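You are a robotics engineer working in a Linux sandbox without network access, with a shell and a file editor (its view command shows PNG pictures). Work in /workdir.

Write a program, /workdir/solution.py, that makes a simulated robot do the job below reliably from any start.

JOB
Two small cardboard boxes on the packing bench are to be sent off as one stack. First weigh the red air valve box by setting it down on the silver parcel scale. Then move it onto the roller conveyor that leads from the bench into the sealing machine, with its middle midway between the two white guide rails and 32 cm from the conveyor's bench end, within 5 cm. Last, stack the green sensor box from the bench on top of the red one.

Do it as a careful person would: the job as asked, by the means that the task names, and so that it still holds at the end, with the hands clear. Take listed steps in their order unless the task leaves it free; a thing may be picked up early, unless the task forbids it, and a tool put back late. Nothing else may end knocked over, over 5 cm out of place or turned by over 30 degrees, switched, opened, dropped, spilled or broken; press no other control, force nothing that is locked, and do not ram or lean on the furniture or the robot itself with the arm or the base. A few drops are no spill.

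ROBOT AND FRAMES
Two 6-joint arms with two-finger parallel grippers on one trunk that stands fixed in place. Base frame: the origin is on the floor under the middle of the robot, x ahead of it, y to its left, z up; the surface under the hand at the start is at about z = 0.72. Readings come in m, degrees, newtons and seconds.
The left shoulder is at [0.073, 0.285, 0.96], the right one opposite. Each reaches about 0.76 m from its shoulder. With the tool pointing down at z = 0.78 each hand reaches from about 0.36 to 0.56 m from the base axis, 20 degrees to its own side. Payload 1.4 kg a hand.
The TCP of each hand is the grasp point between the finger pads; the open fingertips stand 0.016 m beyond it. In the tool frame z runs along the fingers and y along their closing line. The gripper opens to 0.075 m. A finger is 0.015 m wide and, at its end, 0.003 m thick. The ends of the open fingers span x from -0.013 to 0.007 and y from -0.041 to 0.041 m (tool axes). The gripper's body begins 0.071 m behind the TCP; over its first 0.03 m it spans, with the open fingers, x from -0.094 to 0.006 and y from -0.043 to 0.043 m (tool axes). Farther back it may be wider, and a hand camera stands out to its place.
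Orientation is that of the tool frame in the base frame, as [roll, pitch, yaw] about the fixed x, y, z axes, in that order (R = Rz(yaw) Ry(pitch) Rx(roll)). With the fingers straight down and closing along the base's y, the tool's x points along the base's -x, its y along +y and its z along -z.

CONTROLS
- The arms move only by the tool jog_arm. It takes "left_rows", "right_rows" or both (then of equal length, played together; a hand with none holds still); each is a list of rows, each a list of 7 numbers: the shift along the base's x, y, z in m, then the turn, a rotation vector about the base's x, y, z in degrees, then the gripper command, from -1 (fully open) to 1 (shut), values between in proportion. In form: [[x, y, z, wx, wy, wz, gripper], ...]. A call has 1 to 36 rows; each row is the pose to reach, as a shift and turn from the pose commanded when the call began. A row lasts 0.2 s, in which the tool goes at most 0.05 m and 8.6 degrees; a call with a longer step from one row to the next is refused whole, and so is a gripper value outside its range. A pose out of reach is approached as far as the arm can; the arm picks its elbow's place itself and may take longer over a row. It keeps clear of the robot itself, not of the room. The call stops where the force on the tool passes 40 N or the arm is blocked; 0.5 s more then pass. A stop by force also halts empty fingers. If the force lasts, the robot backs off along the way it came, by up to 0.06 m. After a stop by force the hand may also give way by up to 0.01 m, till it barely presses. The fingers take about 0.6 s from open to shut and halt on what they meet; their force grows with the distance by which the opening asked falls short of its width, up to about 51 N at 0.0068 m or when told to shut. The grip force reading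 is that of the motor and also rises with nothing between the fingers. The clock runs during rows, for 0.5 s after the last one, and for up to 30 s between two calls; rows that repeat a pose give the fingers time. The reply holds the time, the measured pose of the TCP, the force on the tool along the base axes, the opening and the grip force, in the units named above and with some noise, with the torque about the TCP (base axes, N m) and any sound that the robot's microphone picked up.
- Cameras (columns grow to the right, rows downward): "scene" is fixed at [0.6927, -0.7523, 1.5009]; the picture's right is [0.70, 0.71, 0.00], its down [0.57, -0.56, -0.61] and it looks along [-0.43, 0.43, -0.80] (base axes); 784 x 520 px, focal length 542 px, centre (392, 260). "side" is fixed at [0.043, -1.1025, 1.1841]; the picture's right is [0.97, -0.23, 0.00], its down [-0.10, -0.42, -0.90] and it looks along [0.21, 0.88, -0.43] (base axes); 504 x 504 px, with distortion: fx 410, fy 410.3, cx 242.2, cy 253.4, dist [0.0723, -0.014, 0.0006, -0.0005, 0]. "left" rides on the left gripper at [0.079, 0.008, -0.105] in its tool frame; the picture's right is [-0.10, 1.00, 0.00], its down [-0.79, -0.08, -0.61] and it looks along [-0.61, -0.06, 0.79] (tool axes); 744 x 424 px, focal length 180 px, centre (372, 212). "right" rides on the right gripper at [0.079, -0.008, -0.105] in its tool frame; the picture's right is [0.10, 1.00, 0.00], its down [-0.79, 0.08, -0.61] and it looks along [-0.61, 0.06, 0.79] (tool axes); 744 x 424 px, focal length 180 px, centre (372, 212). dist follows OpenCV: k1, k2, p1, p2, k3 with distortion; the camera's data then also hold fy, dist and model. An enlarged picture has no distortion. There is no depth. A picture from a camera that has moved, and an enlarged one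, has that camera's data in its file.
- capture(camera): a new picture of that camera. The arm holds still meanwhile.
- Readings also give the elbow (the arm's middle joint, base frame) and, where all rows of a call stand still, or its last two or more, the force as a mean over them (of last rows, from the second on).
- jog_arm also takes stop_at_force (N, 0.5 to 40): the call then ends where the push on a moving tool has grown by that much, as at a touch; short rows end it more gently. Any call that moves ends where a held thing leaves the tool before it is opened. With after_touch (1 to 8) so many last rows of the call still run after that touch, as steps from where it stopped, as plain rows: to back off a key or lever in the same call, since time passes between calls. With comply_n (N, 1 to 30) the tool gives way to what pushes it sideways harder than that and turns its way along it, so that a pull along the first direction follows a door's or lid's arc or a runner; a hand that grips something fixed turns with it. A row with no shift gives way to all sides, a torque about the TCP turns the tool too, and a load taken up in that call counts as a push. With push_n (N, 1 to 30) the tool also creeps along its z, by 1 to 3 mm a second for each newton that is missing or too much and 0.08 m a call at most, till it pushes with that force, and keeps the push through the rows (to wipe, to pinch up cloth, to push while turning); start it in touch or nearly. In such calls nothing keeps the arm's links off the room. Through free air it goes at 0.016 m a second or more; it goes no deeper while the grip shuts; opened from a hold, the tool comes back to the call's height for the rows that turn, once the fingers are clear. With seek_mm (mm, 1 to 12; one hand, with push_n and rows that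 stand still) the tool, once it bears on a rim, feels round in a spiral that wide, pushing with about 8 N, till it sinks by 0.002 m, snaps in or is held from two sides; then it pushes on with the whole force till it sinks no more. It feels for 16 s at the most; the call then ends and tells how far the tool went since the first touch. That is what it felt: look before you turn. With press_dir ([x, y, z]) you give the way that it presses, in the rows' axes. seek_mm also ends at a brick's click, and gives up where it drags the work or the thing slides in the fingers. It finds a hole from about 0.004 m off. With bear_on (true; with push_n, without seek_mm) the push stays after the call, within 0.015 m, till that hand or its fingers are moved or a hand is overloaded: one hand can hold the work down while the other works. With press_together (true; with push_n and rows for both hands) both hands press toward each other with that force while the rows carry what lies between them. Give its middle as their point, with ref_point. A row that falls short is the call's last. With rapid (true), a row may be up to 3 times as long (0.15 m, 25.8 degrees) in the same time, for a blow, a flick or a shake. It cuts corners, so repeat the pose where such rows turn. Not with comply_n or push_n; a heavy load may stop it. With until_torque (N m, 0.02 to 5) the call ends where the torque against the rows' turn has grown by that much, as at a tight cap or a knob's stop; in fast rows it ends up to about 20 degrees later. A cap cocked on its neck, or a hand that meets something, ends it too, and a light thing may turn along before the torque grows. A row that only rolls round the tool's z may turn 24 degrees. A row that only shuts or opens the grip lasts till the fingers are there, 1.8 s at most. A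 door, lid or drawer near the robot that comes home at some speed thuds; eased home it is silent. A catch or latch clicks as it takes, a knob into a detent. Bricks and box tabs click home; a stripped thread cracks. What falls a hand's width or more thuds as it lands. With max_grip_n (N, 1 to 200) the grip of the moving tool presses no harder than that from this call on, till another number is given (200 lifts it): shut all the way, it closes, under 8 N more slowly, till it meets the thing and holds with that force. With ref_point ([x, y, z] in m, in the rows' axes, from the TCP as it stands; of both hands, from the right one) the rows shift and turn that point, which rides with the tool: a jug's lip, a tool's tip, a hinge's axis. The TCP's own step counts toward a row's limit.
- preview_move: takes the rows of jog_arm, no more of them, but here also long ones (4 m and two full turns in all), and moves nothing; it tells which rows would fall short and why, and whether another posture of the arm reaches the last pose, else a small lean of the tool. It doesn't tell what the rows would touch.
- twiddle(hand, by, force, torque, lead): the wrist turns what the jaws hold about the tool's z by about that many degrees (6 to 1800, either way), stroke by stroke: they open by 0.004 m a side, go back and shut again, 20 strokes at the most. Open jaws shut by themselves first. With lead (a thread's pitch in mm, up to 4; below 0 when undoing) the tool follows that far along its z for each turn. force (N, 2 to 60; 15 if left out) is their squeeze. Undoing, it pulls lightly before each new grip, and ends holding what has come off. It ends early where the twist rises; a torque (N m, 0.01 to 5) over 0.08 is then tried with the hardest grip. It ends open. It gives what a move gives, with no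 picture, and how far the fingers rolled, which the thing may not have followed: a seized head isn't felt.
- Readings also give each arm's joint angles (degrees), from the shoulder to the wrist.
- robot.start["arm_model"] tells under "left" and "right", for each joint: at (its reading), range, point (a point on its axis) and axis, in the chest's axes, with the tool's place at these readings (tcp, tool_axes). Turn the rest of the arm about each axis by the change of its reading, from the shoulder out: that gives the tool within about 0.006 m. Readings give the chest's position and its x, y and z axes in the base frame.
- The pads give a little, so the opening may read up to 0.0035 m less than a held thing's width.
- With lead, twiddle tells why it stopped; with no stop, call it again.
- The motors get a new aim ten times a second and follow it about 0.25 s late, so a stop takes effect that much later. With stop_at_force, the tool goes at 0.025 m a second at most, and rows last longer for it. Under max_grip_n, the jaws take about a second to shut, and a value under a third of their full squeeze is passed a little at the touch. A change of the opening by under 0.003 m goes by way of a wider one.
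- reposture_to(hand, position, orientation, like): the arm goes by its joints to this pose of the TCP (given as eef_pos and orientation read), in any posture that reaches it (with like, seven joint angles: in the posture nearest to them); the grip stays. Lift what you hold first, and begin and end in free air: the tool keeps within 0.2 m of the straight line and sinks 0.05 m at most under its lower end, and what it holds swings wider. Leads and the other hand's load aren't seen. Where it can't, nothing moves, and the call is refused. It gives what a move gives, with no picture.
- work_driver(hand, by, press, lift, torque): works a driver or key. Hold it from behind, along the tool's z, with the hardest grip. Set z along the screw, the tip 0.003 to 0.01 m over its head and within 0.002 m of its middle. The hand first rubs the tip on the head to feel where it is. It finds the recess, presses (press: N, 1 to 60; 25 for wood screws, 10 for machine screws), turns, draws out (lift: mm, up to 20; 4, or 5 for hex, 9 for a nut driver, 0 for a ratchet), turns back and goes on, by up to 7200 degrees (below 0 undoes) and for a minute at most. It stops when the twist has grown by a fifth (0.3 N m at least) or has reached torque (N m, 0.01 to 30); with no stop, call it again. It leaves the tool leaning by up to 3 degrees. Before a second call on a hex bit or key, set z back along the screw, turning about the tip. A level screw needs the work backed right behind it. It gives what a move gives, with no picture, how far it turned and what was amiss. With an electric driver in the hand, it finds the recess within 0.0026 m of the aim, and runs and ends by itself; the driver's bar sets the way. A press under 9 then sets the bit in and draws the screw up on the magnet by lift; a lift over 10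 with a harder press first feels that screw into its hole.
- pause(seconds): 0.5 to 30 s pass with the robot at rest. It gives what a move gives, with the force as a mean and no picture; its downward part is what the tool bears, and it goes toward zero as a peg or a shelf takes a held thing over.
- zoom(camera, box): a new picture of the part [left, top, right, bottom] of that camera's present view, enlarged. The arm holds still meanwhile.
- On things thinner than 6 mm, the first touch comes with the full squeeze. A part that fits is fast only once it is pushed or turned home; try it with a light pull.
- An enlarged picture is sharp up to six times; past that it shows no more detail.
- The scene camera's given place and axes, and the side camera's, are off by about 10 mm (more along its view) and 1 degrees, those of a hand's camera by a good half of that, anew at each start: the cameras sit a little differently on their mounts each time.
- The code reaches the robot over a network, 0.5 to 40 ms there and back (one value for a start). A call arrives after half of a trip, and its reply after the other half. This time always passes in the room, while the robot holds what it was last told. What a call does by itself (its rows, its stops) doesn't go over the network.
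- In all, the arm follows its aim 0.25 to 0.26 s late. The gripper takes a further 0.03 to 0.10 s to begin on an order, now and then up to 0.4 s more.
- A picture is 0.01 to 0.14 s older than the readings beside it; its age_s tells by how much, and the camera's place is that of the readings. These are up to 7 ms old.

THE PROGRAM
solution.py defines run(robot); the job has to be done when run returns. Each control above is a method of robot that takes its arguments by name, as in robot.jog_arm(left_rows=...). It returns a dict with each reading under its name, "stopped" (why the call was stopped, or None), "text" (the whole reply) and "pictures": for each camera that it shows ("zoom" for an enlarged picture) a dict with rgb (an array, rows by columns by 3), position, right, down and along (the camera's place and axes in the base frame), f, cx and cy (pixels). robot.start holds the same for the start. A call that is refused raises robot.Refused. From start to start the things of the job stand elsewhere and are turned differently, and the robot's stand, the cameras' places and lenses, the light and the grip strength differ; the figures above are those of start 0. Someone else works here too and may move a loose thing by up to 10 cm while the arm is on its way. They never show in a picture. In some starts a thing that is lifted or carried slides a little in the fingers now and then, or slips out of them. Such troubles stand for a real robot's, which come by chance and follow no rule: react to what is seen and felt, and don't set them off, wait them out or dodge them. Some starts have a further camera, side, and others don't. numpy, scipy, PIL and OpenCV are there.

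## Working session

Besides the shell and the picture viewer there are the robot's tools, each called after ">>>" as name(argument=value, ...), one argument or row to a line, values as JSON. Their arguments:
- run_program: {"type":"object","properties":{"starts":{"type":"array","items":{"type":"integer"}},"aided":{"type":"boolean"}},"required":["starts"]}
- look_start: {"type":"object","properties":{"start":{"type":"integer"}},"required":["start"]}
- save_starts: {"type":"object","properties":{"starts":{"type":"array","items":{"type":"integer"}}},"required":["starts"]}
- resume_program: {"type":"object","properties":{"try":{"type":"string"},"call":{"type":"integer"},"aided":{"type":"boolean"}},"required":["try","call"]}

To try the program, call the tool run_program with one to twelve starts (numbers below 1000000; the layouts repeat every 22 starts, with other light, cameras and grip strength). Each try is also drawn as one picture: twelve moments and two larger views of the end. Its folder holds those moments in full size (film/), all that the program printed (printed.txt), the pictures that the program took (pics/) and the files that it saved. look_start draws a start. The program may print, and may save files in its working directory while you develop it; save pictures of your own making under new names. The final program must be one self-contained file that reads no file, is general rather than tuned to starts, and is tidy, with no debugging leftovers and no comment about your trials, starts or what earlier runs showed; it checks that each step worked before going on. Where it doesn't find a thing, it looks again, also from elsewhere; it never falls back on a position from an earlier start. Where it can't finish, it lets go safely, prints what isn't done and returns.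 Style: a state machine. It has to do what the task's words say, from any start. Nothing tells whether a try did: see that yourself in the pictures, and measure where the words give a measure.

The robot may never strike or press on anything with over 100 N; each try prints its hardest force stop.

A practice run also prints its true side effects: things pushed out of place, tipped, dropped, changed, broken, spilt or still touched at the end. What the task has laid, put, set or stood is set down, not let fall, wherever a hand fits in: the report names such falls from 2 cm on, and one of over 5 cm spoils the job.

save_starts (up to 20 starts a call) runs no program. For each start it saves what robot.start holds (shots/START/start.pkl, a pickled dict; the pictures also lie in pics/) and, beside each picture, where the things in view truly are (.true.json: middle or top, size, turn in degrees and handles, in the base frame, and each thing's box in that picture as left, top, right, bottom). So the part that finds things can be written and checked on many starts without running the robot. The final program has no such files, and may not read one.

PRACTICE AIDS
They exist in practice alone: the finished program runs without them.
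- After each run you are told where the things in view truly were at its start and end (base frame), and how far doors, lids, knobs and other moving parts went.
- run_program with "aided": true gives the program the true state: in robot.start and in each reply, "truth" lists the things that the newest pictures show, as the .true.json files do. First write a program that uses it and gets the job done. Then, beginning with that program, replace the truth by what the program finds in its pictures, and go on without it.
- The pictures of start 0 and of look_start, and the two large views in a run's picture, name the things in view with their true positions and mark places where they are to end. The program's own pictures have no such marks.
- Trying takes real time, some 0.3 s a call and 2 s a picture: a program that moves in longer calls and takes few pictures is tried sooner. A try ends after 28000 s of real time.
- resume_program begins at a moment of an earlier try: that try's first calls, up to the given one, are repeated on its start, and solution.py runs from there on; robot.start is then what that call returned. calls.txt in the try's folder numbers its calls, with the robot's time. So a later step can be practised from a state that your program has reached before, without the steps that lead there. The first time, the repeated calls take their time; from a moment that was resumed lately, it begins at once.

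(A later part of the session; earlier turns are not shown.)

```bash
cd /workdir && cat src/a_geometry.py src/b_view.py src/c_box.py
```

```text
"""Weigh the red box, set it on the conveyor and stack the green box on it.

The program is a state machine (class Job).  Fixed cameras give a first idea of where things
are; every grasp and every placing is then aimed with the camera of the hand that does it.
Lengths are in metres and angles in degrees, in the base frame unless said otherwise.
"""
import itertools
from collections import Counter
from dataclasses import dataclass

import cv2
import numpy as np
from scipy import ndimage
from scipy.spatial.transform import Rotation

X, Y, Z = np.eye(3)
BENCH_Z = 0.722


# ------------------------------------------------------------------------------------ geometry

def unit(v):
    return np.asarray(v, float) / np.linalg.norm(v)


def turn(rotvec):
    """Rotation matrices of rotation vectors in degrees."""
    matrices = Rotation.from_rotvec(np.reshape(rotvec, (-1, 3)), degrees=True).as_matrix()
    return matrices.reshape(np.shape(rotvec) + (3,))


def rotated(R, v):
    return (R @ v[..., None])[..., 0]


def rotvec(R):
    return Rotation.from_matrix(R).as_rotvec(degrees=True)


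def angle_between(a, b):
    return np.degrees(np.arccos(np.clip(unit(a) @ unit(b), -1, 1)))


def shortest_turn(a, b):
    """The smallest rotation that takes direction a to direction b."""
    axis = np.cross(a, b)
    if np.linalg.norm(axis) < 1e-9:
        return np.eye(3)
    return turn(unit(axis) * angle_between(a, b))


def heading(v):
    v = np.asarray(v)
    return np.degrees(np.arctan2(v[..., 1], v[..., 0]))


def wrap(angle, period=360.0):
    return (angle + period / 2) % period - period / 2


def flat_distance(a, b):
    return float(np.hypot(a[0] - b[0], a[1] - b[1]))


class Pose:
    """A place p and a rotation R, or arrays of them."""

    def __init__(self, p, R):
        self.p, self.R = np.array(p, float), np.array(R, float)

    @staticmethod
    def level(x, y, z, yaw):
        return Pose([x, y, z], turn(Z * yaw))

    @staticmethod
    def stack(poses):
        return Pose([pose.p for pose in poses], [pose.R for pose in poses])

    def __getitem__(self, index):
        return Pose(self.p[index], self.R[index])

    def __matmul__(self, other):
        return Pose(self.p + rotated(self.R, other.p), self.R @ other.R)

    def inverse(self):
        return Pose(-self.R.T @ self.p, self.R.T)

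    def apply(self, points):
        spread = self.p[..., None, :] if self.p.ndim > 1 else self.p
        return np.asarray(points) @ np.swapaxes(self.R, -1, -2) + spread

    def shifted(self, step):
        return Pose(self.p + step, self.R)

    def turned(self, R, about):
        return Pose(about + R @ (self.p - about), R @ self.R)

    @property
    def yaw(self):
        return heading(self.R[..., 0])

    @property
    def lean(self):
        return angle_between(self.R[:, 2], Z)

    def is_near(self, other, length, angle):
        return (np.linalg.norm(self.p - other.p) < length
                and np.linalg.norm(rotvec(self.R @ other.R.T)) < angle)


HOME = Pose.level(0, 0, 0, 0)
HALF_TURN = Pose.level(0, 0, 0, 180)


def levelling(pose):
    """The smallest rotation that stands one of a pose's axes upright."""
    return shortest_turn(max(np.vstack([pose.R.T, -pose.R.T]), key=lambda axis: axis[2]), Z)


def rectangle(centre, half_a, half_b):
    centre, a, b = (np.asarray(v, float) for v in (centre, half_a, half_b))
    return np.array([centre - a - b, centre + a - b, centre + a + b, centre - a + b])


# ------------------------------------------------------------------------------------ pictures

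class View:
    """A picture without distortion or colour cast, and the pinhole camera that took it."""

    def __init__(self, picture, like=None):
        rgb = np.asarray(picture["rgb"], np.float32)
        self.f, self.centre = picture["f"], np.array([picture["cx"], picture["cy"]]) - 0.5
        if picture.get("dist") is not None:
            ideal = np.array([[self.f, 0, self.centre[0]], [0, self.f, self.centre[1]], [0, 0, 1]])
            real = ideal.copy()
            real[1, 1] = picture.get("fy", self.f)
            rgb = cv2.undistort(rgb, real, np.asarray(picture["dist"], float), None, ideal)
        few = rgb[::4, ::4].reshape(-1, 3)
        neutral = few[(np.ptp(few, axis=1) < 0.25 * few.max(axis=1)) & (few.max(axis=1) < 245)]
        self.cast = like.cast if like else neutral.mean(axis=0) if len(neutral) > 100 else np.ones(3)
        self.rgb = rgb * (self.cast.mean() / self.cast).astype(np.float32)
        self.grey = self.rgb.mean(axis=2)
        self.size = np.array(rgb.shape[1::-1])
        self.hidden = np.zeros(self.grey.shape, bool)
        self.doubt = 0.003, 0.7     # how far heights and tilts may seem off in this view
        axes = np.array([picture["right"], picture["down"], picture["along"]], float).T
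        self.camera = Pose(picture["position"], Rotation.from_matrix(axes).as_matrix())

    def depth(self, points):
        return (np.asarray(points) - self.camera.p) @ self.camera.R[:, 2]

    def project(self, points):
        local = (np.asarray(points) - self.camera.p) @ self.camera.R
        return self.centre + self.f * local[..., :2] / np.maximum(local[..., 2:], 1e-3)

    def rays(self, pixels):
        flat = (np.asarray(pixels, float) - self.centre) / self.f
        return np.concatenate([flat, np.ones_like(flat[..., :1])], axis=-1) @ self.camera.R.T

    def on_plane(self, pixel, z):
        """Where the ray of a pixel comes down to height z, or None."""
        ray = self.rays(pixel)
        if ray[2] > -0.05 or z >= self.camera.p[2]:
            return None
        return self.camera.p + ray * (z - self.camera.p[2]) / ray[2]

    def shows(self, points, margin=0):
        pixels = self.project(points)
        inside = np.all((pixels >= margin) & (pixels <= self.size - 1 - margin), axis=-1)
        return inside & (self.depth(points) > 0.02)

    @staticmethod
    def sample(image, pixels):
        """Values of an image at a two-dimensional array of pixels."""
        pixels = np.clip(pixels, -1e4, 1e4).astype(np.float32)
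        return cv2.remap(image, pixels, None, cv2.INTER_LINEAR, borderMode=cv2.BORDER_REPLICATE)

    def plan(self, frame, radius, cell):
        """The picture laid onto a square in a frame's xy plane, and the cells that are seen."""
        ticks = np.arange(-round(radius / cell), round(radius / cell) + 1) * cell
        x, y = np.meshgrid(ticks, ticks)
        points = frame.apply(np.stack([x, y, 0 * x], axis=-1))
        pixels = self.project(points)
        seen = self.shows(points, 2) & (self.sample(self.hidden.astype(np.float32), pixels) < 0.5)
        blur = np.clip(0.4 * cell * self.f / np.linalg.norm(frame.p - self.camera.p), 0.3, 5)
        return self.sample(cv2.GaussianBlur(self.rgb, (0, 0), blur), pixels), seen

    def sees(self, points, margin):
        """Which points lie in the picture and are not hidden."""
        u, v = np.clip(np.rint(self.project(points)), 0, self.size - 1).astype(int).T
        return self.shows(points, margin) & ~self.hidden[v, u]

    def hide(self, points):
        """Marks the pixels behind a convex body as hidden."""
        pixels = np.clip(self.project(points), -5e3, 5e3).astype(np.int32)
        mask = cv2.fillConvexPoly(np.zeros(self.grey.shape, np.uint8), cv2.convexHull(pixels), 1)
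        self.hidden = self.hidden | (cv2.dilate(mask, np.ones((7, 7), np.uint8)) > 0)


def find_edges(image, pixels, outward, reach, kind="drop", width=2):
    """Along each outward direction, the offset and strength of the best drop, step or valley."""
    offsets = np.arange(-(reach + width), reach + width + 0.25, 0.5)
    along = outward[:, ::-1] * [1, -1]
    line = pixels[:, None] + offsets[None, :, None] * outward[:, None]
    profile = sum(View.sample(image, line + side * along[:, None]) for side in (-1, 0, 1)) / 3
    taps = np.arange(-2 * width, 2 * width + 1) / 2
    bell = np.exp(-2 * (taps / width) ** 2)
    kernel = bell.mean() - bell if kind == "valley" else -taps * bell
    drop = ndimage.correlate1d(profile, 2 * kernel / np.abs(kernel).sum(), axis=1, mode="nearest")
    drop = np.abs(drop) if kind == "step" else drop
    liking = np.where(np.abs(offsets) <= reach, 1 - 0.4 * (offsets / reach) ** 2, 0)
    best = np.clip(np.argmax(drop * liking, axis=1), 1, len(offsets) - 2)
    before, peak, after = (drop[np.arange(len(best)), best + k] for k in (-1, 0, 1))
    fine = np.clip((after - before) / np.maximum(2 * (2 * peak - before - after), 1e-6), -1, 1)
    return offsets[best] + fine / 2, peak


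NO_EDGES = np.zeros((0, 3)), np.zeros((0, 2)), np.zeros(0), np.zeros(0)


def fit_edges(view, pose, measure, reaches, prior):
    """Move a pose until its model's edges lie on the picture's.

    measure(pose, reach) yields model points, outward directions in the picture, the offsets at
    which the edges were seen and weights.  prior(pose) gives residuals in standard deviations.
    Returns the pose and the share of the edge points that agree with it.
    """
    def nudged(pose, step):
        return Pose(pose.p + step[:3] / 1000, turn(step[3:]) @ pose.R)

    agreement = 0.0
    for reach in reaches:
        points, outward, offsets, weights = map(np.concatenate, zip(*measure(pose, reach), NO_EDGES))
        if np.count_nonzero(weights) < 10:
            return pose, 0.0
        seen = np.sum(view.project(pose.apply(points)) * outward, axis=1) + offsets

        def errors(pose):
            edge = np.sum(view.project(pose.apply(points)) * outward, axis=1) - seen
            return np.concatenate([edge, prior(pose)])

        for spread in (reach / 2, reach / 4, max(reach / 8, 0.5)):
            error = errors(pose)
            slope = np.array([errors(nudged(pose, d)) - error for d in np.eye(6) * 0.05]).T / 0.05
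            weight = np.ones(len(error))
            weight[:len(seen)] = weights / (1 + (error[:len(seen)] / spread) ** 2) / (2 * spread) ** 2
            normal = slope.T @ (slope * weight[:, None]) + 1e-4 * np.eye(6)
            pose = nudged(pose, -np.linalg.solve(normal, slope.T @ (weight * error)))
        agreement = np.mean((np.abs(errors(pose)[:len(seen)]) < 1.5) & (weights > 0.1))
    return pose, float(agreement)


def outline_points(view, pose, corners, spacing):
    """Points along the outline of a convex model polygon, and their outward directions."""
    pixels = view.project(pose.apply(corners))
    points, outward = [], []
    for i in range(len(corners)):
        side = pixels[i] - pixels[i - 1]
        length = np.linalg.norm(side)
        if length < 1.5:
            continue
        normal = np.array([side[1], -side[0]]) / length
        normal *= np.sign(normal @ (pixels[i] - pixels.mean(axis=0))) or 1
        count = int(np.clip(length / spacing, 1, 40))
        for share in (np.arange(count) + 1) / (count + 1):
            points.append(corners[i - 1] + share * (corners[i] - corners[i - 1]))
            outward.append(normal)
    return np.array(points).reshape(-1, 3), np.array(outward).reshape(-1, 2)


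def edges_across(view, pose, points, normals, reach, kind, image=None, width=2):
    """Measures the edges at model points, given the normals that lie in the model's surface."""
    keep = view.sees(pose.apply(points), 4)
    points, normals = points[keep], normals[keep]
    if not keep.any():
        return NO_EDGES
    pixels = view.project(pose.apply(points))
    along = view.project(pose.apply(points + 0.002 * np.cross(normals, Z))) - pixels
    outward = along[:, ::-1] * [1, -1] / np.linalg.norm(along, axis=1, keepdims=True)
    beyond = view.project(pose.apply(points + 0.002 * normals)) - pixels
    outward *= np.sign(np.sum(outward * beyond, axis=1, keepdims=True))
    image = view.grey if image is None else image
    offsets, strength = find_edges(image, pixels, outward, reach, kind, width)
    return points, outward, offsets, np.clip((strength - 2) / 10, 0, 1)


def line_points(start, end, normal, count):
    return np.linspace(start, end, count), np.tile(np.asarray(normal, float), (count, 1))


def resting_prior(guess, height_doubt, tilt_doubt):
    """Holds a pose to the height and the tilt of a guess, and leaves the rest free."""
    up = guess.R[2]
    return lambda pose: np.append(np.degrees((pose.R @ up)[:2]) / tilt_doubt,
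                                  (pose.p[2] - guess.p[2]) / height_doubt)


@dataclass
class Sighting:
    pose: Pose
    quality: float      # 0 to 1: how well the model matches the picture


NOT_SEEN = Sighting(None, 0.0)


def best_of(sightings):
    return max(sightings, key=lambda sighting: sighting.quality, default=NOT_SEEN)


# --------------------------------------------------------------------------------------- boxes

WHITE, COLOUR = 1, 2
UPRIGHT = np.eye(3)
FALLEN = [turn(spin) for spin in (X * 90, X * -90, X * 180, Y * 90, Y * -90)]
WEDGED = [turn(axis * angle) @ rest     # with an edge down between two rollers
          for axis, rest in ((X, UPRIGHT), (Y, UPRIGHT), (Y, FALLEN[0]))
          for angle in range(45, 360, 90)]


class Box:
    """A white box with a coloured bottom, coloured ends, and a band along its top and each side."""

    def __init__(self, name, size, channel, top_band):
        self.name, self.size, self.channel = name, np.array(size), channel
        a, b, c = self.half = self.size / 2
        self.corners = np.array(list(itertools.product((-a, a), (-b, b), (-c, c))))
        band, side = top_band * b, 0.3 * c
        self.patches = [
            (COLOUR, Z, rectangle([0, b - band, c], a * X, band * Y)),
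            (WHITE, Z, rectangle([0, -band, c], a * X, (b - band) * Y)),
            (COLOUR, -Z, rectangle([0, 0, -c], a * X, b * Y))]
        for s in (-1, 1):
            self.patches += [
                (COLOUR, s * X, rectangle([s * a, 0, 0], b * Y, c * Z)),
                (COLOUR, s * Y, rectangle([0, s * b, c - side], a * X, side * Z)),
                (WHITE, s * Y, rectangle([0, s * b, -side], a * X, (c - side) * Z))]

    def height(self, R):
        return float(np.abs(R[2]) @ self.size)

    def resting(self, pose):
        """The box's frame with z up and x along the longer level side, and its half sizes there."""
        up = np.argmax(np.abs(pose.R[2]))
        x, z = pose.R[:, 1 if up == 0 else 0], pose.R[:, up] * np.sign(pose.R[2, up])
        frame = Pose(pose.p, np.array([x, np.cross(z, x), z]).T)
        return frame, np.abs(frame.R.T @ pose.R) @ self.half

    def chroma(self, view):
        """How strongly each pixel has the box's colour, and how much it takes to be sure of that."""
        r, g, b = cv2.split(cv2.GaussianBlur(view.rgb, (0, 0), 0.6))
        if self.channel == "red":
            return np.maximum(r - g - np.abs(g - b), 0), np.minimum(0.17 * (r + g) + 4, 45)
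        return np.maximum(np.minimum(g - r, 1.6 * (g - b)), 0), np.minimum(0.11 * (r + g) + 4, 19)

    def facing(self, view, pose, least=0.0):
        """The patches that are turned toward the camera, by at least that cosine."""
        eye = pose.inverse().apply(view.camera.p)
        return [patch for patch in self.patches if patch[1] @ unit(eye - patch[2].mean(axis=0)) > least]

    def draw(self, view, pose, shape, corner=(0, 0), scale=1.0):
        """The labels WHITE and COLOUR in a window of the picture."""
        labels = np.zeros(shape, np.uint8)
        for label, _, corners in sorted(self.facing(view, pose), key=lambda patch: patch[0]):
            pixels = (view.project(pose.apply(corners)) - corner + 0.5) * scale - 0.5
            cv2.fillConvexPoly(labels, (np.clip(pixels, -2e4, 2e4) * 16).astype(np.int32), label,
                               shift=4)
        return labels


class BoxFinder:
    """Finds the pose of one box in one view."""

    def __init__(self, box, view):
        self.box, self.view = box, view
        self.hidden = view.hidden
        self.chroma, sure = box.chroma(view)
        self.mask, self.tinted = (      # white lettering pales a band or cuts holes in it
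            ndimage.binary_fill_holes(ndimage.binary_closing(self.chroma > least, np.ones((3, 3))))
            & ~self.hidden for least in (sure, 0.3 * sure))

    def overlap(self, pose):
        pixels = self.view.project(pose.apply(self.box.corners))
        pad = 0.15 * np.ptp(pixels, axis=0).max()
        low = np.clip(pixels.min(axis=0) - pad, 0, self.view.size).astype(int)
        high = np.clip(pixels.max(axis=0) + pad, 0, self.view.size).astype(int)
        if min(high - low) < 4:
            return 0.0
        step = max(1, int(max(high - low) / 120))
        window = np.s_[low[1]:high[1]:step, low[0]:high[0]:step]
        seen = self.mask[window]
        drawn = self.box.draw(self.view, pose, seen.shape, low - (step - 1) / 2, 1 / step) == COLOUR
        drawn &= ~self.hidden[window]
        common = np.count_nonzero(drawn & self.tinted[window])
        return min(common, 3 * np.count_nonzero(drawn & seen)) / max(np.count_nonzero(drawn | seen), 1)

    def measure(self, pose, reach):
        view = self.view
        labels = self.box.draw(view, pose, self.mask.shape)
        for label, _, corners in self.box.facing(view, pose, 0.08):
            points, outward = outline_points(view, pose, corners, 4)
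            keep = view.shows(pose.apply(points), 4)
            points, outward = points[keep], outward[keep]
            pixels = view.project(pose.apply(points))
            u, v = np.rint(pixels + 2 * outward).astype(int).T
            keep = (labels[v, u] < label) & ~self.hidden[v, u]
            if not keep.any():
                continue
            points, outward, pixels = points[keep], outward[keep], pixels[keep]
            if label == COLOUR:
                offsets, drop = find_edges(self.chroma, pixels, outward, reach)
                weights = np.clip((drop - 3) / 12, 0, 1)
            else:
                offsets, drop = find_edges(view.grey, pixels, outward, min(reach, 4), "step")
                weights = np.clip((drop - 2) / 12, 0, 1) * (0.5 if reach <= 4 else 0.11)
            yield points, outward, offsets, weights

    def refine(self, guess, prior=None):
        prior = prior or resting_prior(guess, *self.view.doubt)
        extent = np.ptp(self.view.project(guess.apply(self.box.corners)), axis=0).max()
        reaches = [max(share * extent, 3) for share in (0.12, 0.08, 0.05, 0.03, 0.02)] + [3]
        pose, agreement = fit_edges(self.view, guess, self.measure, reaches, prior)
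        if flat_distance(pose.p, guess.p) > self.box.size[0]:
            return Sighting(guess, 0.0)
        return Sighting(pose, self.overlap(pose) * agreement)

    def propped(self, sighting):
        """The sighting with its tilt set free, if that fits better: the box may lean on something."""
        free = sighting
        for _ in range(2 if 0.2 < sighting.quality < 0.93 else 0):
            free = self.refine(free.pose, resting_prior(free.pose, 0.02, 12))
        return free if free.quality > sighting.quality + 0.04 else sighting

    def blobs(self, z, near, within):
        """Pixel centres of the groups of coloured spots that may belong to the box."""
        count, _, stats, centres = cv2.connectedComponentsWithStats(self.mask.astype(np.uint8))
        spots = []
        for i in range(1, count):
            place = self.view.on_plane(centres[i], z)
            if place is not None and flat_distance(place, near) < within:
                area = stats[i, cv2.CC_STAT_AREA] * (self.view.depth(place) / self.view.f) ** 2
                if 1e-4 < area < 0.08:
                    spots.append((stats[i, cv2.CC_STAT_AREA], centres[i], place))
        groups = []
        for area, centre, place in sorted(spots, key=lambda spot: -spot[0]):
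            for group in groups:
                if flat_distance(place, group[0][2]) < 0.7 * self.box.size[0]:
                    group.append((area, centre, place))
                    break
            else:
                groups.append([(area, centre, place)])
        return [np.average([s[1] for s in g], 0, [s[0] for s in g]) for g in groups[:5]]

    def guesses(self, pixel, floor, rest):
        """The best poses, by overlap, of a box that rests on a floor and shows at a pixel."""
        view, z = self.view, floor + self.box.height(rest) / 2
        first = view.on_plane(pixel, z)
        scale = min(1.0, 36 * view.depth(first) / (view.f * self.box.size[0]))
        corner = pixel - 56 / scale
        shrink = np.array([[scale, 0, 0], [0, scale, 0]])
        shrink[:, 2] = (0.5 - corner) * scale - 0.5
        seen, visible = (cv2.warpAffine(cv2.blur(image.astype(np.float32), (int(1 / scale),) * 2),
                                        shrink, (112, 112)) for image in (self.mask, ~self.hidden))
        ranked = []
        for yaw in range(0, 360, 10):
            pose, score = Pose(first, turn(Z * yaw) @ rest), 0.0
            for slack in (20, 8):
                drawn = self.box.draw(view, pose, seen.shape, corner, scale) == COLOUR
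                drawn = drawn[slack:-slack, slack:-slack].astype(np.float32)
                common = cv2.matchTemplate(seen, drawn, cv2.TM_CCORR)
                either = cv2.matchTemplate(visible, drawn, cv2.TM_CCORR) + seen.sum() - common
                _, score, _, shift = cv2.minMaxLoc(common / np.maximum(either, 1))
                place = view.on_plane(view.project(pose.p) + (np.array(shift) - slack) / scale, z)
                pose = pose if place is None else Pose(place, pose.R)
            ranked.append((score, pose))
        peaks = [r for i, r in enumerate(ranked)
                 if r[0] >= max(ranked[i - 1][0], ranked[(i + 1) % len(ranked)][0], 0.15)]
        return [pose for _, pose in sorted(peaks, key=lambda r: -r[0])[:4]]

    def search(self, floor, near, within, rests=(UPRIGHT,)):
        """The best sighting of the box at rest near a place."""
        return best_of(self.refine(guess)
                       for pixel in self.blobs(floor + self.box.half[2], near, within) for rest in rests
                       if self.view.on_plane(pixel, floor + self.box.height(rest) / 2) is not None
                       for guess in self.guesses(pixel, floor, rest))

    def in_hand(self, tool, expected):
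        """The best sighting of the box between the pads, where it may have slid or swung."""
        def between_pads(pose):
            held = tool.inverse() @ pose
            return np.array([held.p[1] / 0.002, *np.degrees(held.R @ across)[[0, 2]] / 1.5,
                             *(pose.p - expected.p) / 0.02])

        across = np.rint(expected.R.T @ tool.R[:, 1])
        sighting = self.refine(expected, between_pads)
        if sighting.quality > 0.7:
            return sighting
        slid = [expected.turned(turn(tool.R[:, 1] * angle), tool.p).shifted(tool.R @ [x, 0, z])
                for angle in range(-45, 46, 15) for x in np.arange(-0.03, 0.031, 0.01)
                for z in np.arange(-0.01, 0.031, 0.01)]
        likely = sorted(slid, key=self.overlap)[-6:]
        return best_of([sighting] + [self.refine(pose, between_pads) for pose in likely])


RED = Box("red box", (0.13, 0.06, 0.05), "red", 0.41)
GREEN = Box("green box", (0.09, 0.055, 0.04), "green", 0.43)
```

```bash
cd /workdir && cat src/h_arm.py; cat dev/hv.py; cat dev/brief.sh; cat dev/debug.py
```

```text
class Blocked(Exception):
    """A move ended before its last pose."""


class Arm:
    """One arm with its gripper and its camera.

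    The hand hangs a little off its readings.  Its tilt and its sag are learnt from things at rest
    in its pictures, and the poses that this class takes and gives are corrected for them.
    """

    def __init__(self, robot, hand, parking_heading):
        self.robot, self.hand, start = robot, hand, robot.start
        waist, shoulder = start["arm_model"][hand]["point"][:2]
        self.linkage = Linkage(np.add(start["chest position"], [waist[0], waist[1], shoulder[2]]))
        self.parking = self.stretched(parking_heading, 0.22, 0.99)
        self.read(start)
        self.first_joints, self.grip = list(start[hand + "_joint angles"]), -1.0
        self.tilt, self.knows_tilt, self.sag = np.zeros(3), False, 0.0
        self.mount = self.reading.inverse() @ View(start["pictures"][hand]).camera
        self.fingers = Sighting(HOME, 0.0)
        self.missed = []        # poses that the hand has failed to get to
        self.pressed = 0.0      # how far the last lowering was aimed beyond where it ended

    def read(self, reply):
        angles = Rotation.from_euler("xyz", reply[self.hand + "_orientation"], degrees=True)
        self.reading = Pose(reply[self.hand + "_eef_pos"], angles.as_matrix())
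        self.opening = reply[self.hand + "_opening"]
        self.upward_force = reply[self.hand + "_wrist_force"][2]
        return reply["stopped"]

    def stretched(self, direction, length, z, pitch=0):
        """The pose with the hand that far from the shoulder, its fingers pitched outward."""
        place = self.linkage.base * [1, 1, 0] + turn(Z * direction) @ [length, 0, z]
        return Pose(place, turn(Z * direction) @ turn(-Y * pitch) @ DOWN)

    def facing(self, place):
        return turn(np.multiply.outer(heading(place - self.linkage.base), Z))

    @property
    def pose(self):
        return self.as_true(self.reading)

    @property
    def is_parked(self):
        return self.pose.is_near(self.parking, 0.03, 15)

    def as_true(self, pose):
        return Pose(pose.p - self.sag * Z, turn(self.facing(pose.p) @ self.tilt) @ pose.R)

    def as_read(self, pose):
        return Pose(pose.p + self.sag * Z, turn(-self.facing(pose.p) @ self.tilt) @ pose.R)

    def spare(self, pose):
        return self.linkage.spare(self.as_read(pose))

    def within_reach(self, pose, spare=0.006):
        return self.as_true(self.linkage.within_reach(self.as_read(pose), spare))

    def way_cost(self, poses):
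        """A small cost that grows with the turn of the joints on the way to each pose."""
        turns = self.linkage.solve(poses)[0] - self.linkage.solve(self.reading)[0]
        return np.minimum(np.abs(turns).max(axis=-1), 100) / 300

    def sweep(self, start, end):
        path = self.linkage.sweep(self.as_read(start), self.as_read(end))
        return [self.as_true(pose) for pose in path]

    def learn(self, seen, view, height=None):
        """Learns from a thing that should lie level, at a height; returns its pose set right."""
        correction, pivot = levelling(seen), self.pose.p
        if np.linalg.norm(rotvec(correction)) > (4.5 if self.knows_tilt else 9):
            return seen
        self.tilt, self.knows_tilt = self.tilt + self.facing(pivot).T @ rotvec(correction), True
        seen = seen.turned(correction, pivot)
        excess = 0.0 if height is None else seen.p[2] - height
        excess *= abs(self.sag + excess) < 0.014
        self.sag += excess
        view.camera = view.camera.turned(correction, pivot).shifted(-excess * Z)
        return seen.shifted(-excess * Z)

    def look(self):
        view = View(self.robot.capture(camera=self.hand)["pictures"][self.hand])
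        self.reading = view.camera @ self.mount.inverse()
        if self.fingers.quality < 0.95 and self.opening > FULLY_OPEN - 0.002:
            view.camera = self.mount
            self.fingers = best_of([self.fingers, fit_fingers(view, self.opening)])
        view.camera = self.pose @ self.fingers.pose.inverse() @ self.mount
        view.doubt = 0.01, 4
        hide_hand(view, self.pose, self.opening)
        return view

    def jog(self, poses, **options):
        here = self.reading
        rows = [[*map(float, pose.p - here.p), *map(float, rotvec(pose.R @ here.R.T)), self.grip]
                for pose in poses]
        return self.read(self.robot.jog_arm(**{self.hand + "_rows": rows}, **options))

    def follow(self, path, step=0.03, within=0.015):
        """Moves through poses by a step for each row, and makes up for the lag of the soft joints."""
        poses = spaced([self.reading] + [self.as_read(pose) for pose in path], step, 200 * step)
        batches = [poses[i:i + 26] for i in range(0, len(poses), 26)]
        for count, batch in enumerate(batches + [poses[-1:]] * 3):
            if count >= len(batches) and self.reading.is_near(poses[-1], within, 1 + 250 * within):
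                return
            stopped = self.jog(spaced([self.reading, batch[0]], 0.045, 8) + batch[1:])
            if stopped:
                raise Blocked(stopped)
            if not self.reading.is_near(batch[-1], 0.03 if self.upward_force > 10 else 0.07, 15):
                break
        if not self.reading.is_near(poses[-1], within + 0.012, 8):
            self.missed.append(path[-1])
            raise Blocked("the arm fell short")

    def lower(self, pose):
        """Creeps down to a pose, until it is reached or the hand bears on something."""
        free, self.pressed = self.upward_force, 0.0
        for _ in range(4):
            poses = spaced([self.reading, self.as_read(pose)], 0.004, 1)[:36]
            stopped = self.jog(poses, stop_at_force=GUARD_FORCE)
            self.pressed = 0.0 if stopped else self.pressed + self.reading.p[2] - poses[-1].p[2]
            left = self.pose.p[2] - pose.p[2]       # the joints' friction alone may stop a call
            if left < (0.01 if stopped else 0.005) or self.upward_force > free + 8:
                return

    def release(self):
        """Opens the lowered hand, after easing off so that it does not spring down."""
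        if self.pressed > 0.004:
            self.jog([self.reading.shifted(min(self.pressed - 0.002, 0.04) * Z)] * 2)
        self.set_grip(-1)

    def unwind(self):
        """Goes to the parking pose by the joints, out of a posture that straight moves cannot leave."""
        angles = Rotation.from_matrix(self.parking.R).as_euler("xyz", degrees=True)
        self.read(self.robot.reposture_to(hand=self.hand, position=self.parking.p.tolist(),
                                          orientation=angles.tolist(), like=self.first_joints))

    def set_grip(self, grip, **options):
        self.grip = float(grip)
        self.jog([self.reading] * 3, **options)

    def wait(self, seconds):
        self.read(self.robot.pause(seconds=seconds))


def spaced(path, length, angle):
    """Evenly spaced poses along a path, at most that length and that angle apart."""
    legs = [(b.p - a.p, rotvec(b.R @ a.R.T)) for a, b in zip(path, path[1:])]
    ends = np.cumsum([0] + [max(np.linalg.norm(shift) / length, np.linalg.norm(spin) / angle, 1e-6)
                            for shift, spin in legs])
    poses = []
    for at in np.linspace(0, ends[-1], int(np.ceil(ends[-1])) + 1)[1:]:
        i = min(np.searchsorted(ends, at), len(legs)) - 1
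        share = (at - ends[i]) / (ends[i + 1] - ends[i])
        poses.append(Pose(path[i].p + share * legs[i][0], turn(share * legs[i][1]) @ path[i].R))
    return poses


import sys,pickle; sys.path.insert(0,'dev')
from lib import *
np.set_printoptions(precision=3,suppress=True,linewidth=200)
def hview(run,i):
    d=pickle.load(open(f'/workdir/runs/{run}/views.pkl','rb'))[i]; p,R=d['cam']
    v=View(dict(rgb=d['rgb'],f=d.get('f',180),cx=372,cy=212,position=p,right=R[:,0],down=R[:,1],along=R[:,2])); v.doubt=0.01,4
    hide_hand(v,Pose(*d['tool']),d['opening']); v.tool=Pose(*d['tool']); return v
def crop(v,box,pose,F=None,size=300):
    px=v.project(pose.apply(box.corners)); c=px.mean(0); h=max(np.ptp(px,axis=0).max()*0.7,20); k=size/(2*h)
    M=np.array([[k,0,size/2-k*c[0]],[0,k,size/2-k*c[1]]]); im=cv2.warpAffine(v.rgb.clip(0,255).astype(np.uint8)[:,:,::-1].copy(),M,(size,size),flags=cv2.INTER_CUBIC)
    for lab,_,cs in box.facing(v,pose): cv2.polylines(im,[((v.project(pose.apply(cs))@M[:,:2].T+M[:,2])).astype(np.int32)],True,(255,0,255) if lab==2 else (255,255,0),1)
    if F is None: return im
    return np.hstack([im,cv2.cvtColor(cv2.warpAffine(F.mask.astype(np.uint8)*255,M,(size,size),flags=cv2.INTER_NEAREST),cv2.COLOR_GRAY2BGR)])
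# brief view of a run's log
grep -v "^    #.* look\|^choose\|^carry\|^set_down ->\|^check_placing\|^grasp ->" runs/$1/debug.txt | awk '!/^    #.* jog/ || /stopped|reach/' | sed 's/ tl0//; s/  */ /g' | cut -c1-${2:-150}


# ---- development only
import pickle, time
import warnings; warnings.simplefilter("ignore")
np.set_printoptions(precision=1, suppress=True, linewidth=200)
class Spy:
    def __init__(self, robot): self.r=robot; self.start=robot.start; self.Refused=robot.Refused; self.n=0; self.truth={}; self.note(robot.start); self.log=[]
    def note(self, reply):
        T=reply.get('truth') or []
        for t in (T['things'] if isinstance(T,dict) else T):
            if t['name']=='parts pack': self.truth[RED if max(t['size'])>0.11 else GREEN]=(np.array(t['centre']),t['yaw'],t['tilt'])
            if t['name']=='parcel scale pan': self.truth['scale']=(np.array(t['top']),t['yaw']-90,0)
            if t['name']=='infeed conveyor': self.truth['conveyor']=(np.array(t['top']),t['yaw']-90,0)
        self.last=reply
    def __getattr__(self, name):
        def call(**kw):
            r=getattr(self.r,name)(**kw); self.n+=1; self.note(r)
            if name=='jog_arm':
                h='left' if 'left_rows' in kw else 'right'
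                D(f"    #{self.n} jog {h[0]} {len(kw[h+'_rows'])} p",np.array(r[h+'_eef_pos'])*1000,'F',np.array(r[h+'_wrist_force']),'o',round(r[h+'_opening']*1000,1),r[h+'_grip_force'],r['stopped'] or '',[k[:30]+':'+str(v)[:80] for k,v in r.items() if k not in self.start and k!='truth' and 'mean force' not in k and 'allow a turn' not in k] or '')
            return r
        return call
LINES=[]
def D(*a): LINES.append(' '.join(map(str,a)))
def run(robot):
    spy=Spy(robot); job=Job(spy); views=[]
    def report(thing):
        P=job.world.poses.get(thing)
        if P is None: return 'none'
        p=P.apply({'scale':PAN,'conveyor':GOAL}.get(thing,np.zeros(3))); t=spy.truth.get(thing)
        return f"{name_of(thing)[:5]} {p*1000} y{P.yaw:.0f} l{P.lean:.0f}"+(f"u{np.round(P.R[2],1)}" if P.lean>40 else "")+(f" err{(p-t[0])*1000} {wrap(P.yaw-t[1],180):.1f} tl{t[2]}" if t else '')
    def wrapm(cls,name,after):
        f=getattr(cls,name)
        def g(self,*a,**k):
            r=f(self,*a,**k); after(self,a,r); return r
        g.__name__=name; setattr(cls,name,g)
    wrapm(Arm,'look',lambda s,a,v:(views.append(dict(n=spy.n,rgb=v.rgb.clip(0,255).astype(np.uint8),cam=(v.camera.p,v.camera.R),tool=(s.pose.p,s.pose.R),f=v.f,truth={name_of(k):t for k,t in spy.truth.items()},opening=s.opening)),D(f"    #{spy.n} look {len(views)-1} {s.hand[0]} fq{s.fingers.quality:.2f}")))
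    Q=[]
    wrapm(BoxFinder,'refine',lambda s,a,r:Q.append(r.quality))
    wrapm(Job,'sight',lambda s,a,r:(D('   sight',r,report(a[0]),'q',np.array([Q[0],max(Q)])*100 if Q else '','tilt',s.arm.tilt,'sag',round(s.arm.sag*1000,1)),Q.clear()))
    wrapm(Job,'sight_held',lambda s,a,r:(D('   held',s.held.p*1000,rotvec(s.held.R@(DOWN if s.held.R[0,0]<0 else DOWN@HALF_TURN.R).T),'q',np.array([Q[0],max(Q)])*100),Q.clear()))
    wrapm(Job,'find',lambda s,a,r:(D('   find',name_of(a[0]),a[1],round(r.quality,2)),Q.clear()))
    for fn in ('refine_conveyor','refine_scale'):
        def g(*a,f=globals()[fn],**k):
            r=f(*a,**k); Q.append(r.quality); return r
        globals()[fn]=g
    wrapm(Job,'confirm',lambda s,a,r:(a[0]!='bench' and D('   confirm',r,round(Q[-1],2),report(a[0])),Q.clear()))
    wrapm(Job,'pick_target',lambda s,a,r:r[0] is not None and D('   target',r[0].p*1000,round(r[0].yaw),name_of(r[1])))
    for name in STATES:
        if hasattr(Job,name): wrapm(Job,name,lambda s,a,r,name=name:D(f"{name} -> {getattr(r,'__name__',r)}",*([report(t) for t in s.world.poses] if name in('search','look_again','check_conveyor','finish') else []),f"hold {s.hold.p*1000} {Rotation.from_matrix(s.hold.R@DOWN.T).as_euler('ZXY',degrees=True)}" if getattr(r,'__name__',r)=='grasp' else f"drag {s.drag.cost:.1f} {s.drag.shift*1000} {s.drag.hook.p*1000} {Rotation.from_matrix(s.drag.hook.R@DOWN.T).as_euler('ZYZ',degrees=True)}" if getattr(r,'__name__',r)=='draw_nearer' else ''))
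    sabotage(job,spy)
    try: job.run()
    finally:
        open('debug.txt','w').write('\n'.join(LINES)+'\n'); pickle.dump(views,open('views.pkl','wb'))
STATES='search look_again check_conveyor choose approach grasp carry set_down check_placing draw_nearer regrip recover finish give_up'.split()
def sabotage(job,spy):
    if RED not in spy.truth: return
    c=spy.truth[RED][0]; todo=next((list(v) for k,v in SAB.items() if flat_distance(k,c)<0.003),[])
    f=Job.carry
    def carry(s):
        for t in todo:
            if s.box.name.startswith(t[0]) and name_of(s.destination).startswith(t[1]):
                todo.remove(t); arm,w=s.arm,s.world; P=arm.pose@s.held; how,arg=t[2],t[3]
                if how in('side','end'):
                    want=heading(P.p-arm.linkage.base)+(0 if how=='side' else 90); spot=arg[1:3] or P.p[:2]
                    opts=[Pose.level(*spot,P.p[2]+0.02,want+k) for k in (0,180)]
                    P=max(opts,key=lambda t:arm.spare(t@s.held.inverse())); s.travel(P@s.held.inverse())
                    axis=P.R[:,0] if how=='side' else P.R[:,1]
                    opts=[]
                    for sg in (1,-1):
                        Q=P.turned(turn(axis*sg*arg[0]),P.p); Q=Q.shifted((w.floor(s.box,Q.p)+0.012-Q.apply(s.box.corners)[:,2].min())*Z)
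                        tool=Q@s.held.inverse(); tool=tool.shifted(max(0.73-tool.apply(HAND)[:,2].min(),0)*Z); opts.append(tool)
                    tool=max(opts,key=lambda t:arm.spare(t)); arm.follow([tool.shifted(0.03*Z),tool],0.02)
                else:
                    F=w.poses[{'scale':'scale','conv':'conveyor','red':RED}[how]]
                    z={'scale':0.74,'conv':0.76,'red':0.77}[how]+0.025+s.box.half[2]
                    opts=[Pose.level(*F.apply([arg[0],arg[1],0])[:2],z,F.yaw+arg[2]+k)@s.held.inverse() for k in (0,180)]
                    s.travel(max(opts,key=lambda t:arm.spare(t)-arm.way_cost(t)/10))
                arm.set_grip(-1); arm.follow([arm.within_reach(arm.pose.shifted(-0.07*arm.pose.R[:,2]+0.01*Z))]); arm.follow([arm.within_reach(arm.pose.shifted(0.08*Z))]); arm.set_grip(1); D('SABOTAGE',t)
                raise Blocked('test drop')
        return f(s)
    carry.__name__='carry'; Job.carry=carry
    g=Job.choose; T=World.targets; S={'rests':None}
    RESTS={'end':[turn(Y*90)],'lie':[turn(X*62)],'head':[turn(X*62),turn(X*140)]}
    def choose(s):
        nxt=g(s)
        for t in todo:
            if t[1]=='any' and s.box.name.startswith(t[0]) and S['rests'] is None:
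                todo.remove(t); S['rests']=list(RESTS[t[2]])
        if S['rests']:
            up=s.world.poses[s.box].R[2]; P=Pose(X,S['rests'][0]); want=(levelling(P)@P.R)[2]
            if (abs(up@want)>0.9 if abs(want[2])<0.5 else up@want>0.9): S['rests'].pop(0)
            if not S['rests']:
                S['rests']=None; D('SABOTAGE done'); s.park(s.arm); s.world.poses[s.box]=None; return s.search
            s.destination='bench'
        return nxt
    def targets(w,arms,box,dest):
        if not S['rests']: return T(w,arms,box,dest)
        R=S['rests'][0]; spots=w.on_bench(box,R); spots=Options(spots.poses.shifted(0.008*Z*(abs(R[2,0])<0.5)),spots.costs+15*np.maximum(shoulder_distance(arms,spots.poses.p)-0.5,0))
        return w.with_stopovers(arms,box,UPRIGHT,spots) if w.poses[box].lean<20 else spots
    choose.__name__='choose'; Job.choose=choose; World.targets=targets
```

```bash
cd /workdir && sh dev/brief.sh 028_start1091
```

```text
 find red box scene 0.87
 find green box scene 0.94
 find scale scene 0.92
 find conveyor scene 0.92
search -> check_conveyor red b [471.8 159.6 747. ] y-29 l0 green [588.2 232. 742. ] y-133 l0 scale [706.8 30.8 740. ] y45 l0 conve [ 385.7 -342. 720. 
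check_conveyor -> choose red b [450.5 177. 747. ] y-29 l0 green [566.8 249.4 742. ] y-133 l0 scale [685.4 48.2 740. ] y45 l0 conve [ 364.4 -324.6 720.
 sight True red b [444.1 172.3 747. ] y-29 l0 q [92.9 99.9] tilt [3.9 1.9 0. ] sag 5.4
approach -> grasp hold [-13. 0. -1.] [ -0. 0. -50.]
 sight True red b [443.3 172.4 747. ] y-29 l0 q [92.9 92.9] tilt [3.7 1.7 0. ] sag 6.8
 sight True red b [444.7 174.6 747. ] y-27 l0 q [100. 100.] tilt [3. 0.3 0. ] sag 6.8
 held [-8.8 0.6 7.9] [-0.3 50. -0.6] q [99.5 99.5]
 target [685.4 48.2 765. ] -15 scale
 held [-6.4 0.3 10.1] [-0.1 53.1 -0.3] q [99.9 99.9]
 sight True scale [684. 57.4 740. ] y45 l0 q [92.4 92.4] tilt [3.4 1.8 0. ] sag 6.8
 target [684. 57.4 765. ] -30 scale
 held [-8.9 0.3 7.6] [-0.4 49.8 -0.3] q [99.9 99.9]
 confirm True 0.63 scale [678.9 51.1 740. ] y45 l0
 target [678.9 51.1 765. ] -30 scale
 sight True red b [680. 52.4 765. ] y-30 l0 q [75.9 75.9] tilt [3.6 2.1 0. ] sag 7.3
 sight True red b [679.9 52.6 765. ] y-30 l0 q [76.4 76.4] tilt [3.8 2. 0. ] sag 6.1
approach -> grasp hold [-0. -0. -1.] [ 0. 0. -50.]
 sight True red b [679.2 49.3 765. ] y-30 l0 q [75. 75.] tilt [3.8 2.1 0. ] sag 7.8
 sight True red b [680.4 66.4 765. ] y-14 l0 q [57. 57.] tilt [6.1 4.3 0. ] sag 9.7
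 sight True red b [680.1 52.2 765. ] y-30 l0 q [74.3 74.3] tilt [3.7 2. 0. ] sag 8.0
 sight True red b [680.2 52.2 765. ] y-30 l0 q [75.3 75.4] tilt [3.6 2.1 0. ] sag 7.6
approach -> grasp hold [-0. -0. -1.] [ -0. -0. -50.]
 sight True red b [679.6 50.2 765. ] y-30 l0 q [74.7 74.7] tilt [4. 2.1 0. ] sag 7.5
 sight True red b [679.7 72. 765. ] y-10 l0 q [53.1 53.1] tilt [4.2 2.3 0. ] sag 8.3
 sight True red b [680.4 52.7 765. ] y-30 l0 q [78.6 78.6] tilt [3.6 2.1 0. ] sag 7.8
 sight True red b [680.3 52.6 765. ] y-30 l0 q [77.5 77.5] tilt [3.7 2.1 0. ] sag 7.8
approach -> grasp hold [-0. -0. -1.] [ -0. 0. -50.]
 sight True red b [679. 49.3 765. ] y-30 l0 q [73.4 73.4] tilt [3.9 2.1 0. ] sag 7.7
 sight True red b [679.9 66.7 765. ] y-14 l0 q [56.1 56.9] tilt [5.3 3.7 0. ] sag 9.4
 sight True red b [680. 51.8 765. ] y-30 l0 q [78.4 78.4] tilt [3.9 2.1 0. ] sag 7.9
 sight True red b [680. 52.7 765. ] y-30 l0 q [76.8 76.8] tilt [3.8 2.1 0. ] sag 8.0
approach -> grasp hold [-0. -0. -1.] [ 0. 0. -50.]
 sight True red b [679.8 50.1 765. ] y-30 l0 q [75.1 75.1] tilt [3.8 2.1 0. ] sag 7.5
 sight True red b [680.1 67.3 765. ] y-14 l0 q [54.1 56.9] tilt [5.4 4.1 0. ] sag 9.9
 sight True red b [680.1 52.2 765. ] y-30 l0 q [75.7 75.7] tilt [3.9 2.2 0. ] sag 8.0
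 sight True red b [680.2 52.7 765. ] y-30 l0 q [78.5 78.5] tilt [3.7 2.2 0. ] sag 8.0
approach -> grasp hold [-0. -0. -1.] [ -0. 0. -50.]
 sight True red b [678.8 49.2 765. ] y-30 l0 q [72.1 72.1] tilt [4. 2.1 0. ] sag 7.4
 sight True red b [641.5 36.1 763.5] y-67 l9 q [50.7 56.6] tilt [4. 2.1 0. ] sag 7.4
 sight True red b [679.9 52.7 765. ] y-30 l0 q [19.3 76.6] tilt [3.7 2.1 0. ] sag 7.9
 sight True red b [679.9 51.3 765. ] y-30 l0 q [75.4 75.4] tilt [3.7 2.1 0. ] sag 8.0
approach -> grasp hold [ 0. 0. -1.] [ 0. 0. -50.]
 sight True red b [679.4 49.2 765. ] y-30 l0 q [75.8 75.8] tilt [4. 2.2 0. ] sag 7.8
 sight True red b [640.9 37.1 763.4] y-67 l9 q [53.2 58.5] tilt [4. 2.2 0. ] sag 7.8
 sight True red b [680. 53. 765.] y-30 l0 q [24.1 80.6] tilt [3.8 2.1 0. ] sag 8.0
 sight True red b [680.6 52.6 765. ] y-30 l0 q [77.5 77.5] tilt [3.7 2.1 0. ] sag 7.8
approach -> grasp hold [ 0. -0. -1.] [ 0. 0. -50.]
 sight True red b [679.6 49.4 765. ] y-30 l0 q [72.4 72.4] tilt [3.9 2.1 0. ] sag 7.5
 sight True red b [680.3 68.7 765. ] y-13 l0 q [55. 56.9] tilt [6.2 4.7 0. ] sag 10.9
 sight True red b [679.1 51.3 765. ] y-30 l0 q [76.5 77.2] tilt [3.7 1.9 0. ] sag 7.3
 sight True red b [680.4 52.5 765. ] y-30 l0 q [77.5 77.5] tilt [3.7 2.1 0. ] sag 7.7
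approach -> grasp hold [ 0. -0. -1.] [ 0. 0. -50.]
 sight True red b [680.6 52.4 765. ] y-30 l0 q [70.2 70.2] tilt [4. 2.1 0. ] sag 7.2
 sight True red b [679.4 69.3 771.8] y-13 l7 q [51.6 57.1] tilt [4. 2.1 0. ] sag 7.2
 sight True red b [680.3 52.8 765. ] y-30 l0 q [76.6 76.7] tilt [3.8 2.1 0. ] sag 8.1
 sight True red b [680.2 52.5 765. ] y-30 l0 q [78.4 78.4] tilt [3.6 2.1 0. ] sag 7.9
approach -> grasp hold [ 0. -0. -1.] [ 0. 0. -50.]
 sight True red b [679.6 49.5 765. ] y-30 l0 q [72.6 72.6] tilt [3.9 2.1 0. ] sag 7.7
 sight True red b [681. 51.1 765. ] y-28 l0 q [49.2 50.1] tilt [2.5 3.8 0. ] sag 3.7
 held [-9. 0.3 -4.9] [-0. 48.1 -0.5] q [99.7 99.7]
 target [450.5 177. 747. ] 45 bench
 target [450.5 177. 747. ] 45 bench
 held [-8.3 -0.1 -4.4] [ 0. 49. -0.2] q [99.8 99.8]
 target [450.5 177. 747. ] 45 bench
 sight True red b [450.8 176.5 747. ] y45 l0 q [99. 99.] tilt [3.8 1.7 0. ] sag -3.1
 sight True red b [451.8 188.4 747. ] y42 l0 q [98.1 98.1] tilt [0.8 1.9 0. ] sag 8.6
approach -> grasp hold [0. 0. 0.1] [ 0. 0. -40.]
 sight True red b [450.8 190.8 747. ] y42 l0 q [99.2 99.2] tilt [0.8 2.1 0. ] sag 11.9
 sight True red b [450.7 191.4 747. ] y42 l0 q [99.9 99.9] tilt [0.7 2. 0. ] sag 12.4
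 held [ 2.4 -0.1 1.6] [-0.1 40.5 -0.5] q [99.1 99.1]
 target [ 368.8 -320.2 745. ] 45 conveyor
 target [ 368.8 -320.2 745. ] 45 conveyor
 held [ 2.4 -0. 1.5] [-0.2 40.3 -0.5] q [98.8 98.8]
 confirm True 0.28 conve [ 364.4 -324.6 720. ] y45 l0
 target [ 368.8 -320.2 745. ] 45 conveyor
 sight True red b [ 366.8 -321.6 745. ] y45 l0 q [99.4 99.4] tilt [ 2.8 -0.3 0. ] sag -1.1
 sight True green [567.1 247.5 742. ] y-130 l0 q [99.9 99.9] tilt [1.2 0.8 0. ] sag -0.6
approach -> grasp hold [0. 0. 5.8] [180. 0. -10.]
 sight True green [566.6 249.7 742. ] y-130 l0 q [98.5 98.5] tilt [1.2 0.5 0. ] sag -1.0
 sight True green [567.4 253.7 742. ] y-130 l0 q [97.8 97.8] tilt [1.4 0.4 0. ] sag 0.3
 held [-2. -0.3 5.8] [ 0.7 9.9 -0.3] q [97.7 97.7]
 target [450.5 177. 742. ] -120 bench
 target [450.5 177. 742. ] -120 bench
 held [-2. -0.1 5.8] [ 0.6 9.9 -0.5] q [79.3 79.3]
 target [450.5 177. 742. ] -120 bench
 sight True green [453.1 174.1 742. ] y-120 l0 q [99.9 99.9] tilt [ 1.7 -0.6 0. ] sag -0.6
 sight True green [452.3 187.7 742. ] y-125 l0 q [99.6 99.6] tilt [0.4 2.6 0. ] sag 5.2
approach -> grasp hold [0. 0. 5.1] [-180. 0. -40.]
 sight True green [449. 191.3 742. ] y-125 l0 q [98.2 98.2] tilt [0.7 2.4 0. ] sag 9.6
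 sight True green [447.7 192.9 742. ] y-124 l0 q [78.8 78.8] tilt [1.1 2.1 0. ] sag 12.0
 held [4. 0.6 1.7] [ 0.2 40.4 -0.4] q [82.9 82.9]
 target [ 366.8 -321.6 790. ] -135 red box
 held [4.1 0.3 1.8] [ 0.3 40.6 0.1] q [82. 82.]
 sight True red b [ 367.3 -319.4 745. ] y45 l0 q [96.9 96.9] tilt [ 3.1 -0.2 0. ] sag -2.0
 target [ 367.3 -319.4 790. ] -135 red box
 held [4. 0.4 1.8] [ 0.2 40.8 -0.2] q [86.7 86.7]
 confirm True 0.98 red b [ 368.3 -319.4 745. ] y45 l0
 target [ 368.3 -319.4 790. ] -135 red box
 sight True green [ 372.8 -323.8 790. ] y-135 l0 q [98.1 98.1] tilt [1.7 0.2 0. ] sag -4.3
 sight True green [ 372.9 -323.8 790. ] y-135 l0 q [98. 98.] tilt [1.7 0.2 0. ] sag -4.3
 sight True red b [ 365.5 -324.5 745. ] y46 l0 q [92.8 92.9] tilt [1.5 0. 0. ] sag -0.3
finish -> None red b [ 365.5 -324.5 745. ] y46 l0 green [ 372.9 -323.8 790. ] y-135 l0 scale [678.9 51.1 740. ] y45 l0 conve [ 364.4 -324.6 720. ] y45
```

```bash
cd /workdir && grep -n "look\|sight" runs/028_start1091/debug.txt | sed -n 14,34p | cut -c1-140; cat dev/vv.py
```

```text
58:    #35 look 8 l fq0.75
59:   sight True red b [679.9  52.6 765. ] y-30 l0 q [76.4 76.4] tilt [3.8 2.  0. ] sag 6.1
63:    #38 look 9 l fq0.75
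64:   sight True red b [679.2  49.3 765. ] y-30 l0 q [75. 75.] tilt [3.8 2.1 0. ] sag 7.8
68:    #42 look 10 l fq0.75
69:   sight True red b [680.4  66.4 765. ] y-14 l0 q [57. 57.] tilt [6.1 4.3 0. ] sag 9.7
71:    #44 look 11 l fq0.75
72:   sight True red b [680.1  52.2 765. ] y-30 l0 q [74.3 74.3] tilt [3.7 2.  0. ] sag 8.0
76:    #46 look 12 l fq0.75
77:   sight True red b [680.2  52.2 765. ] y-30 l0 q [75.3 75.4] tilt [3.6 2.1 0. ] sag 7.6
81:    #49 look 13 l fq0.75
82:   sight True red b [679.6  50.2 765. ] y-30 l0 q [74.7 74.7] tilt [4.  2.1 0. ] sag 7.5
87:    #54 look 14 l fq0.75
88:   sight True red b [679.7  72.  765. ] y-10 l0 q [53.1 53.1] tilt [4.2 2.3 0. ] sag 8.3
90:    #56 look 15 l fq0.75
91:   sight True red b [680.4  52.7 765. ] y-30 l0 q [78.6 78.6] tilt [3.6 2.1 0. ] sag 7.8
95:    #58 look 16 l fq0.75
96:   sight True red b [680.3  52.6 765. ] y-30 l0 q [77.5 77.5] tilt [3.7 2.1 0. ] sag 7.8
102:    #63 look 17 l fq0.75
103:   sight True red b [679.   49.3 765. ] y-30 l0 q [73.4 73.4] tilt [3.9 2.1 0. ] sag 7.7
106:    #66 look 18 l fq0.75
import sys,pickle,cv2,numpy as np
run=sys.argv[1]; V=pickle.load(open(f'/workdir/runs/{run}/views.pkl','rb')); ims=[]
for i in map(int,sys.argv[2:]):
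    im=np.ascontiguousarray(V[i]['rgb'][40:340,212:532,::-1]); cv2.putText(im,str(i),(5,20),0,0.7,(0,255,255),2); ims.append(im)
while len(ims)%4: ims.append(ims[0]*0)
cv2.imwrite('/workdir/dev/views.png',np.vstack([np.hstack(ims[i:i+4]) for i in range(0,len(ims),4)]))
```

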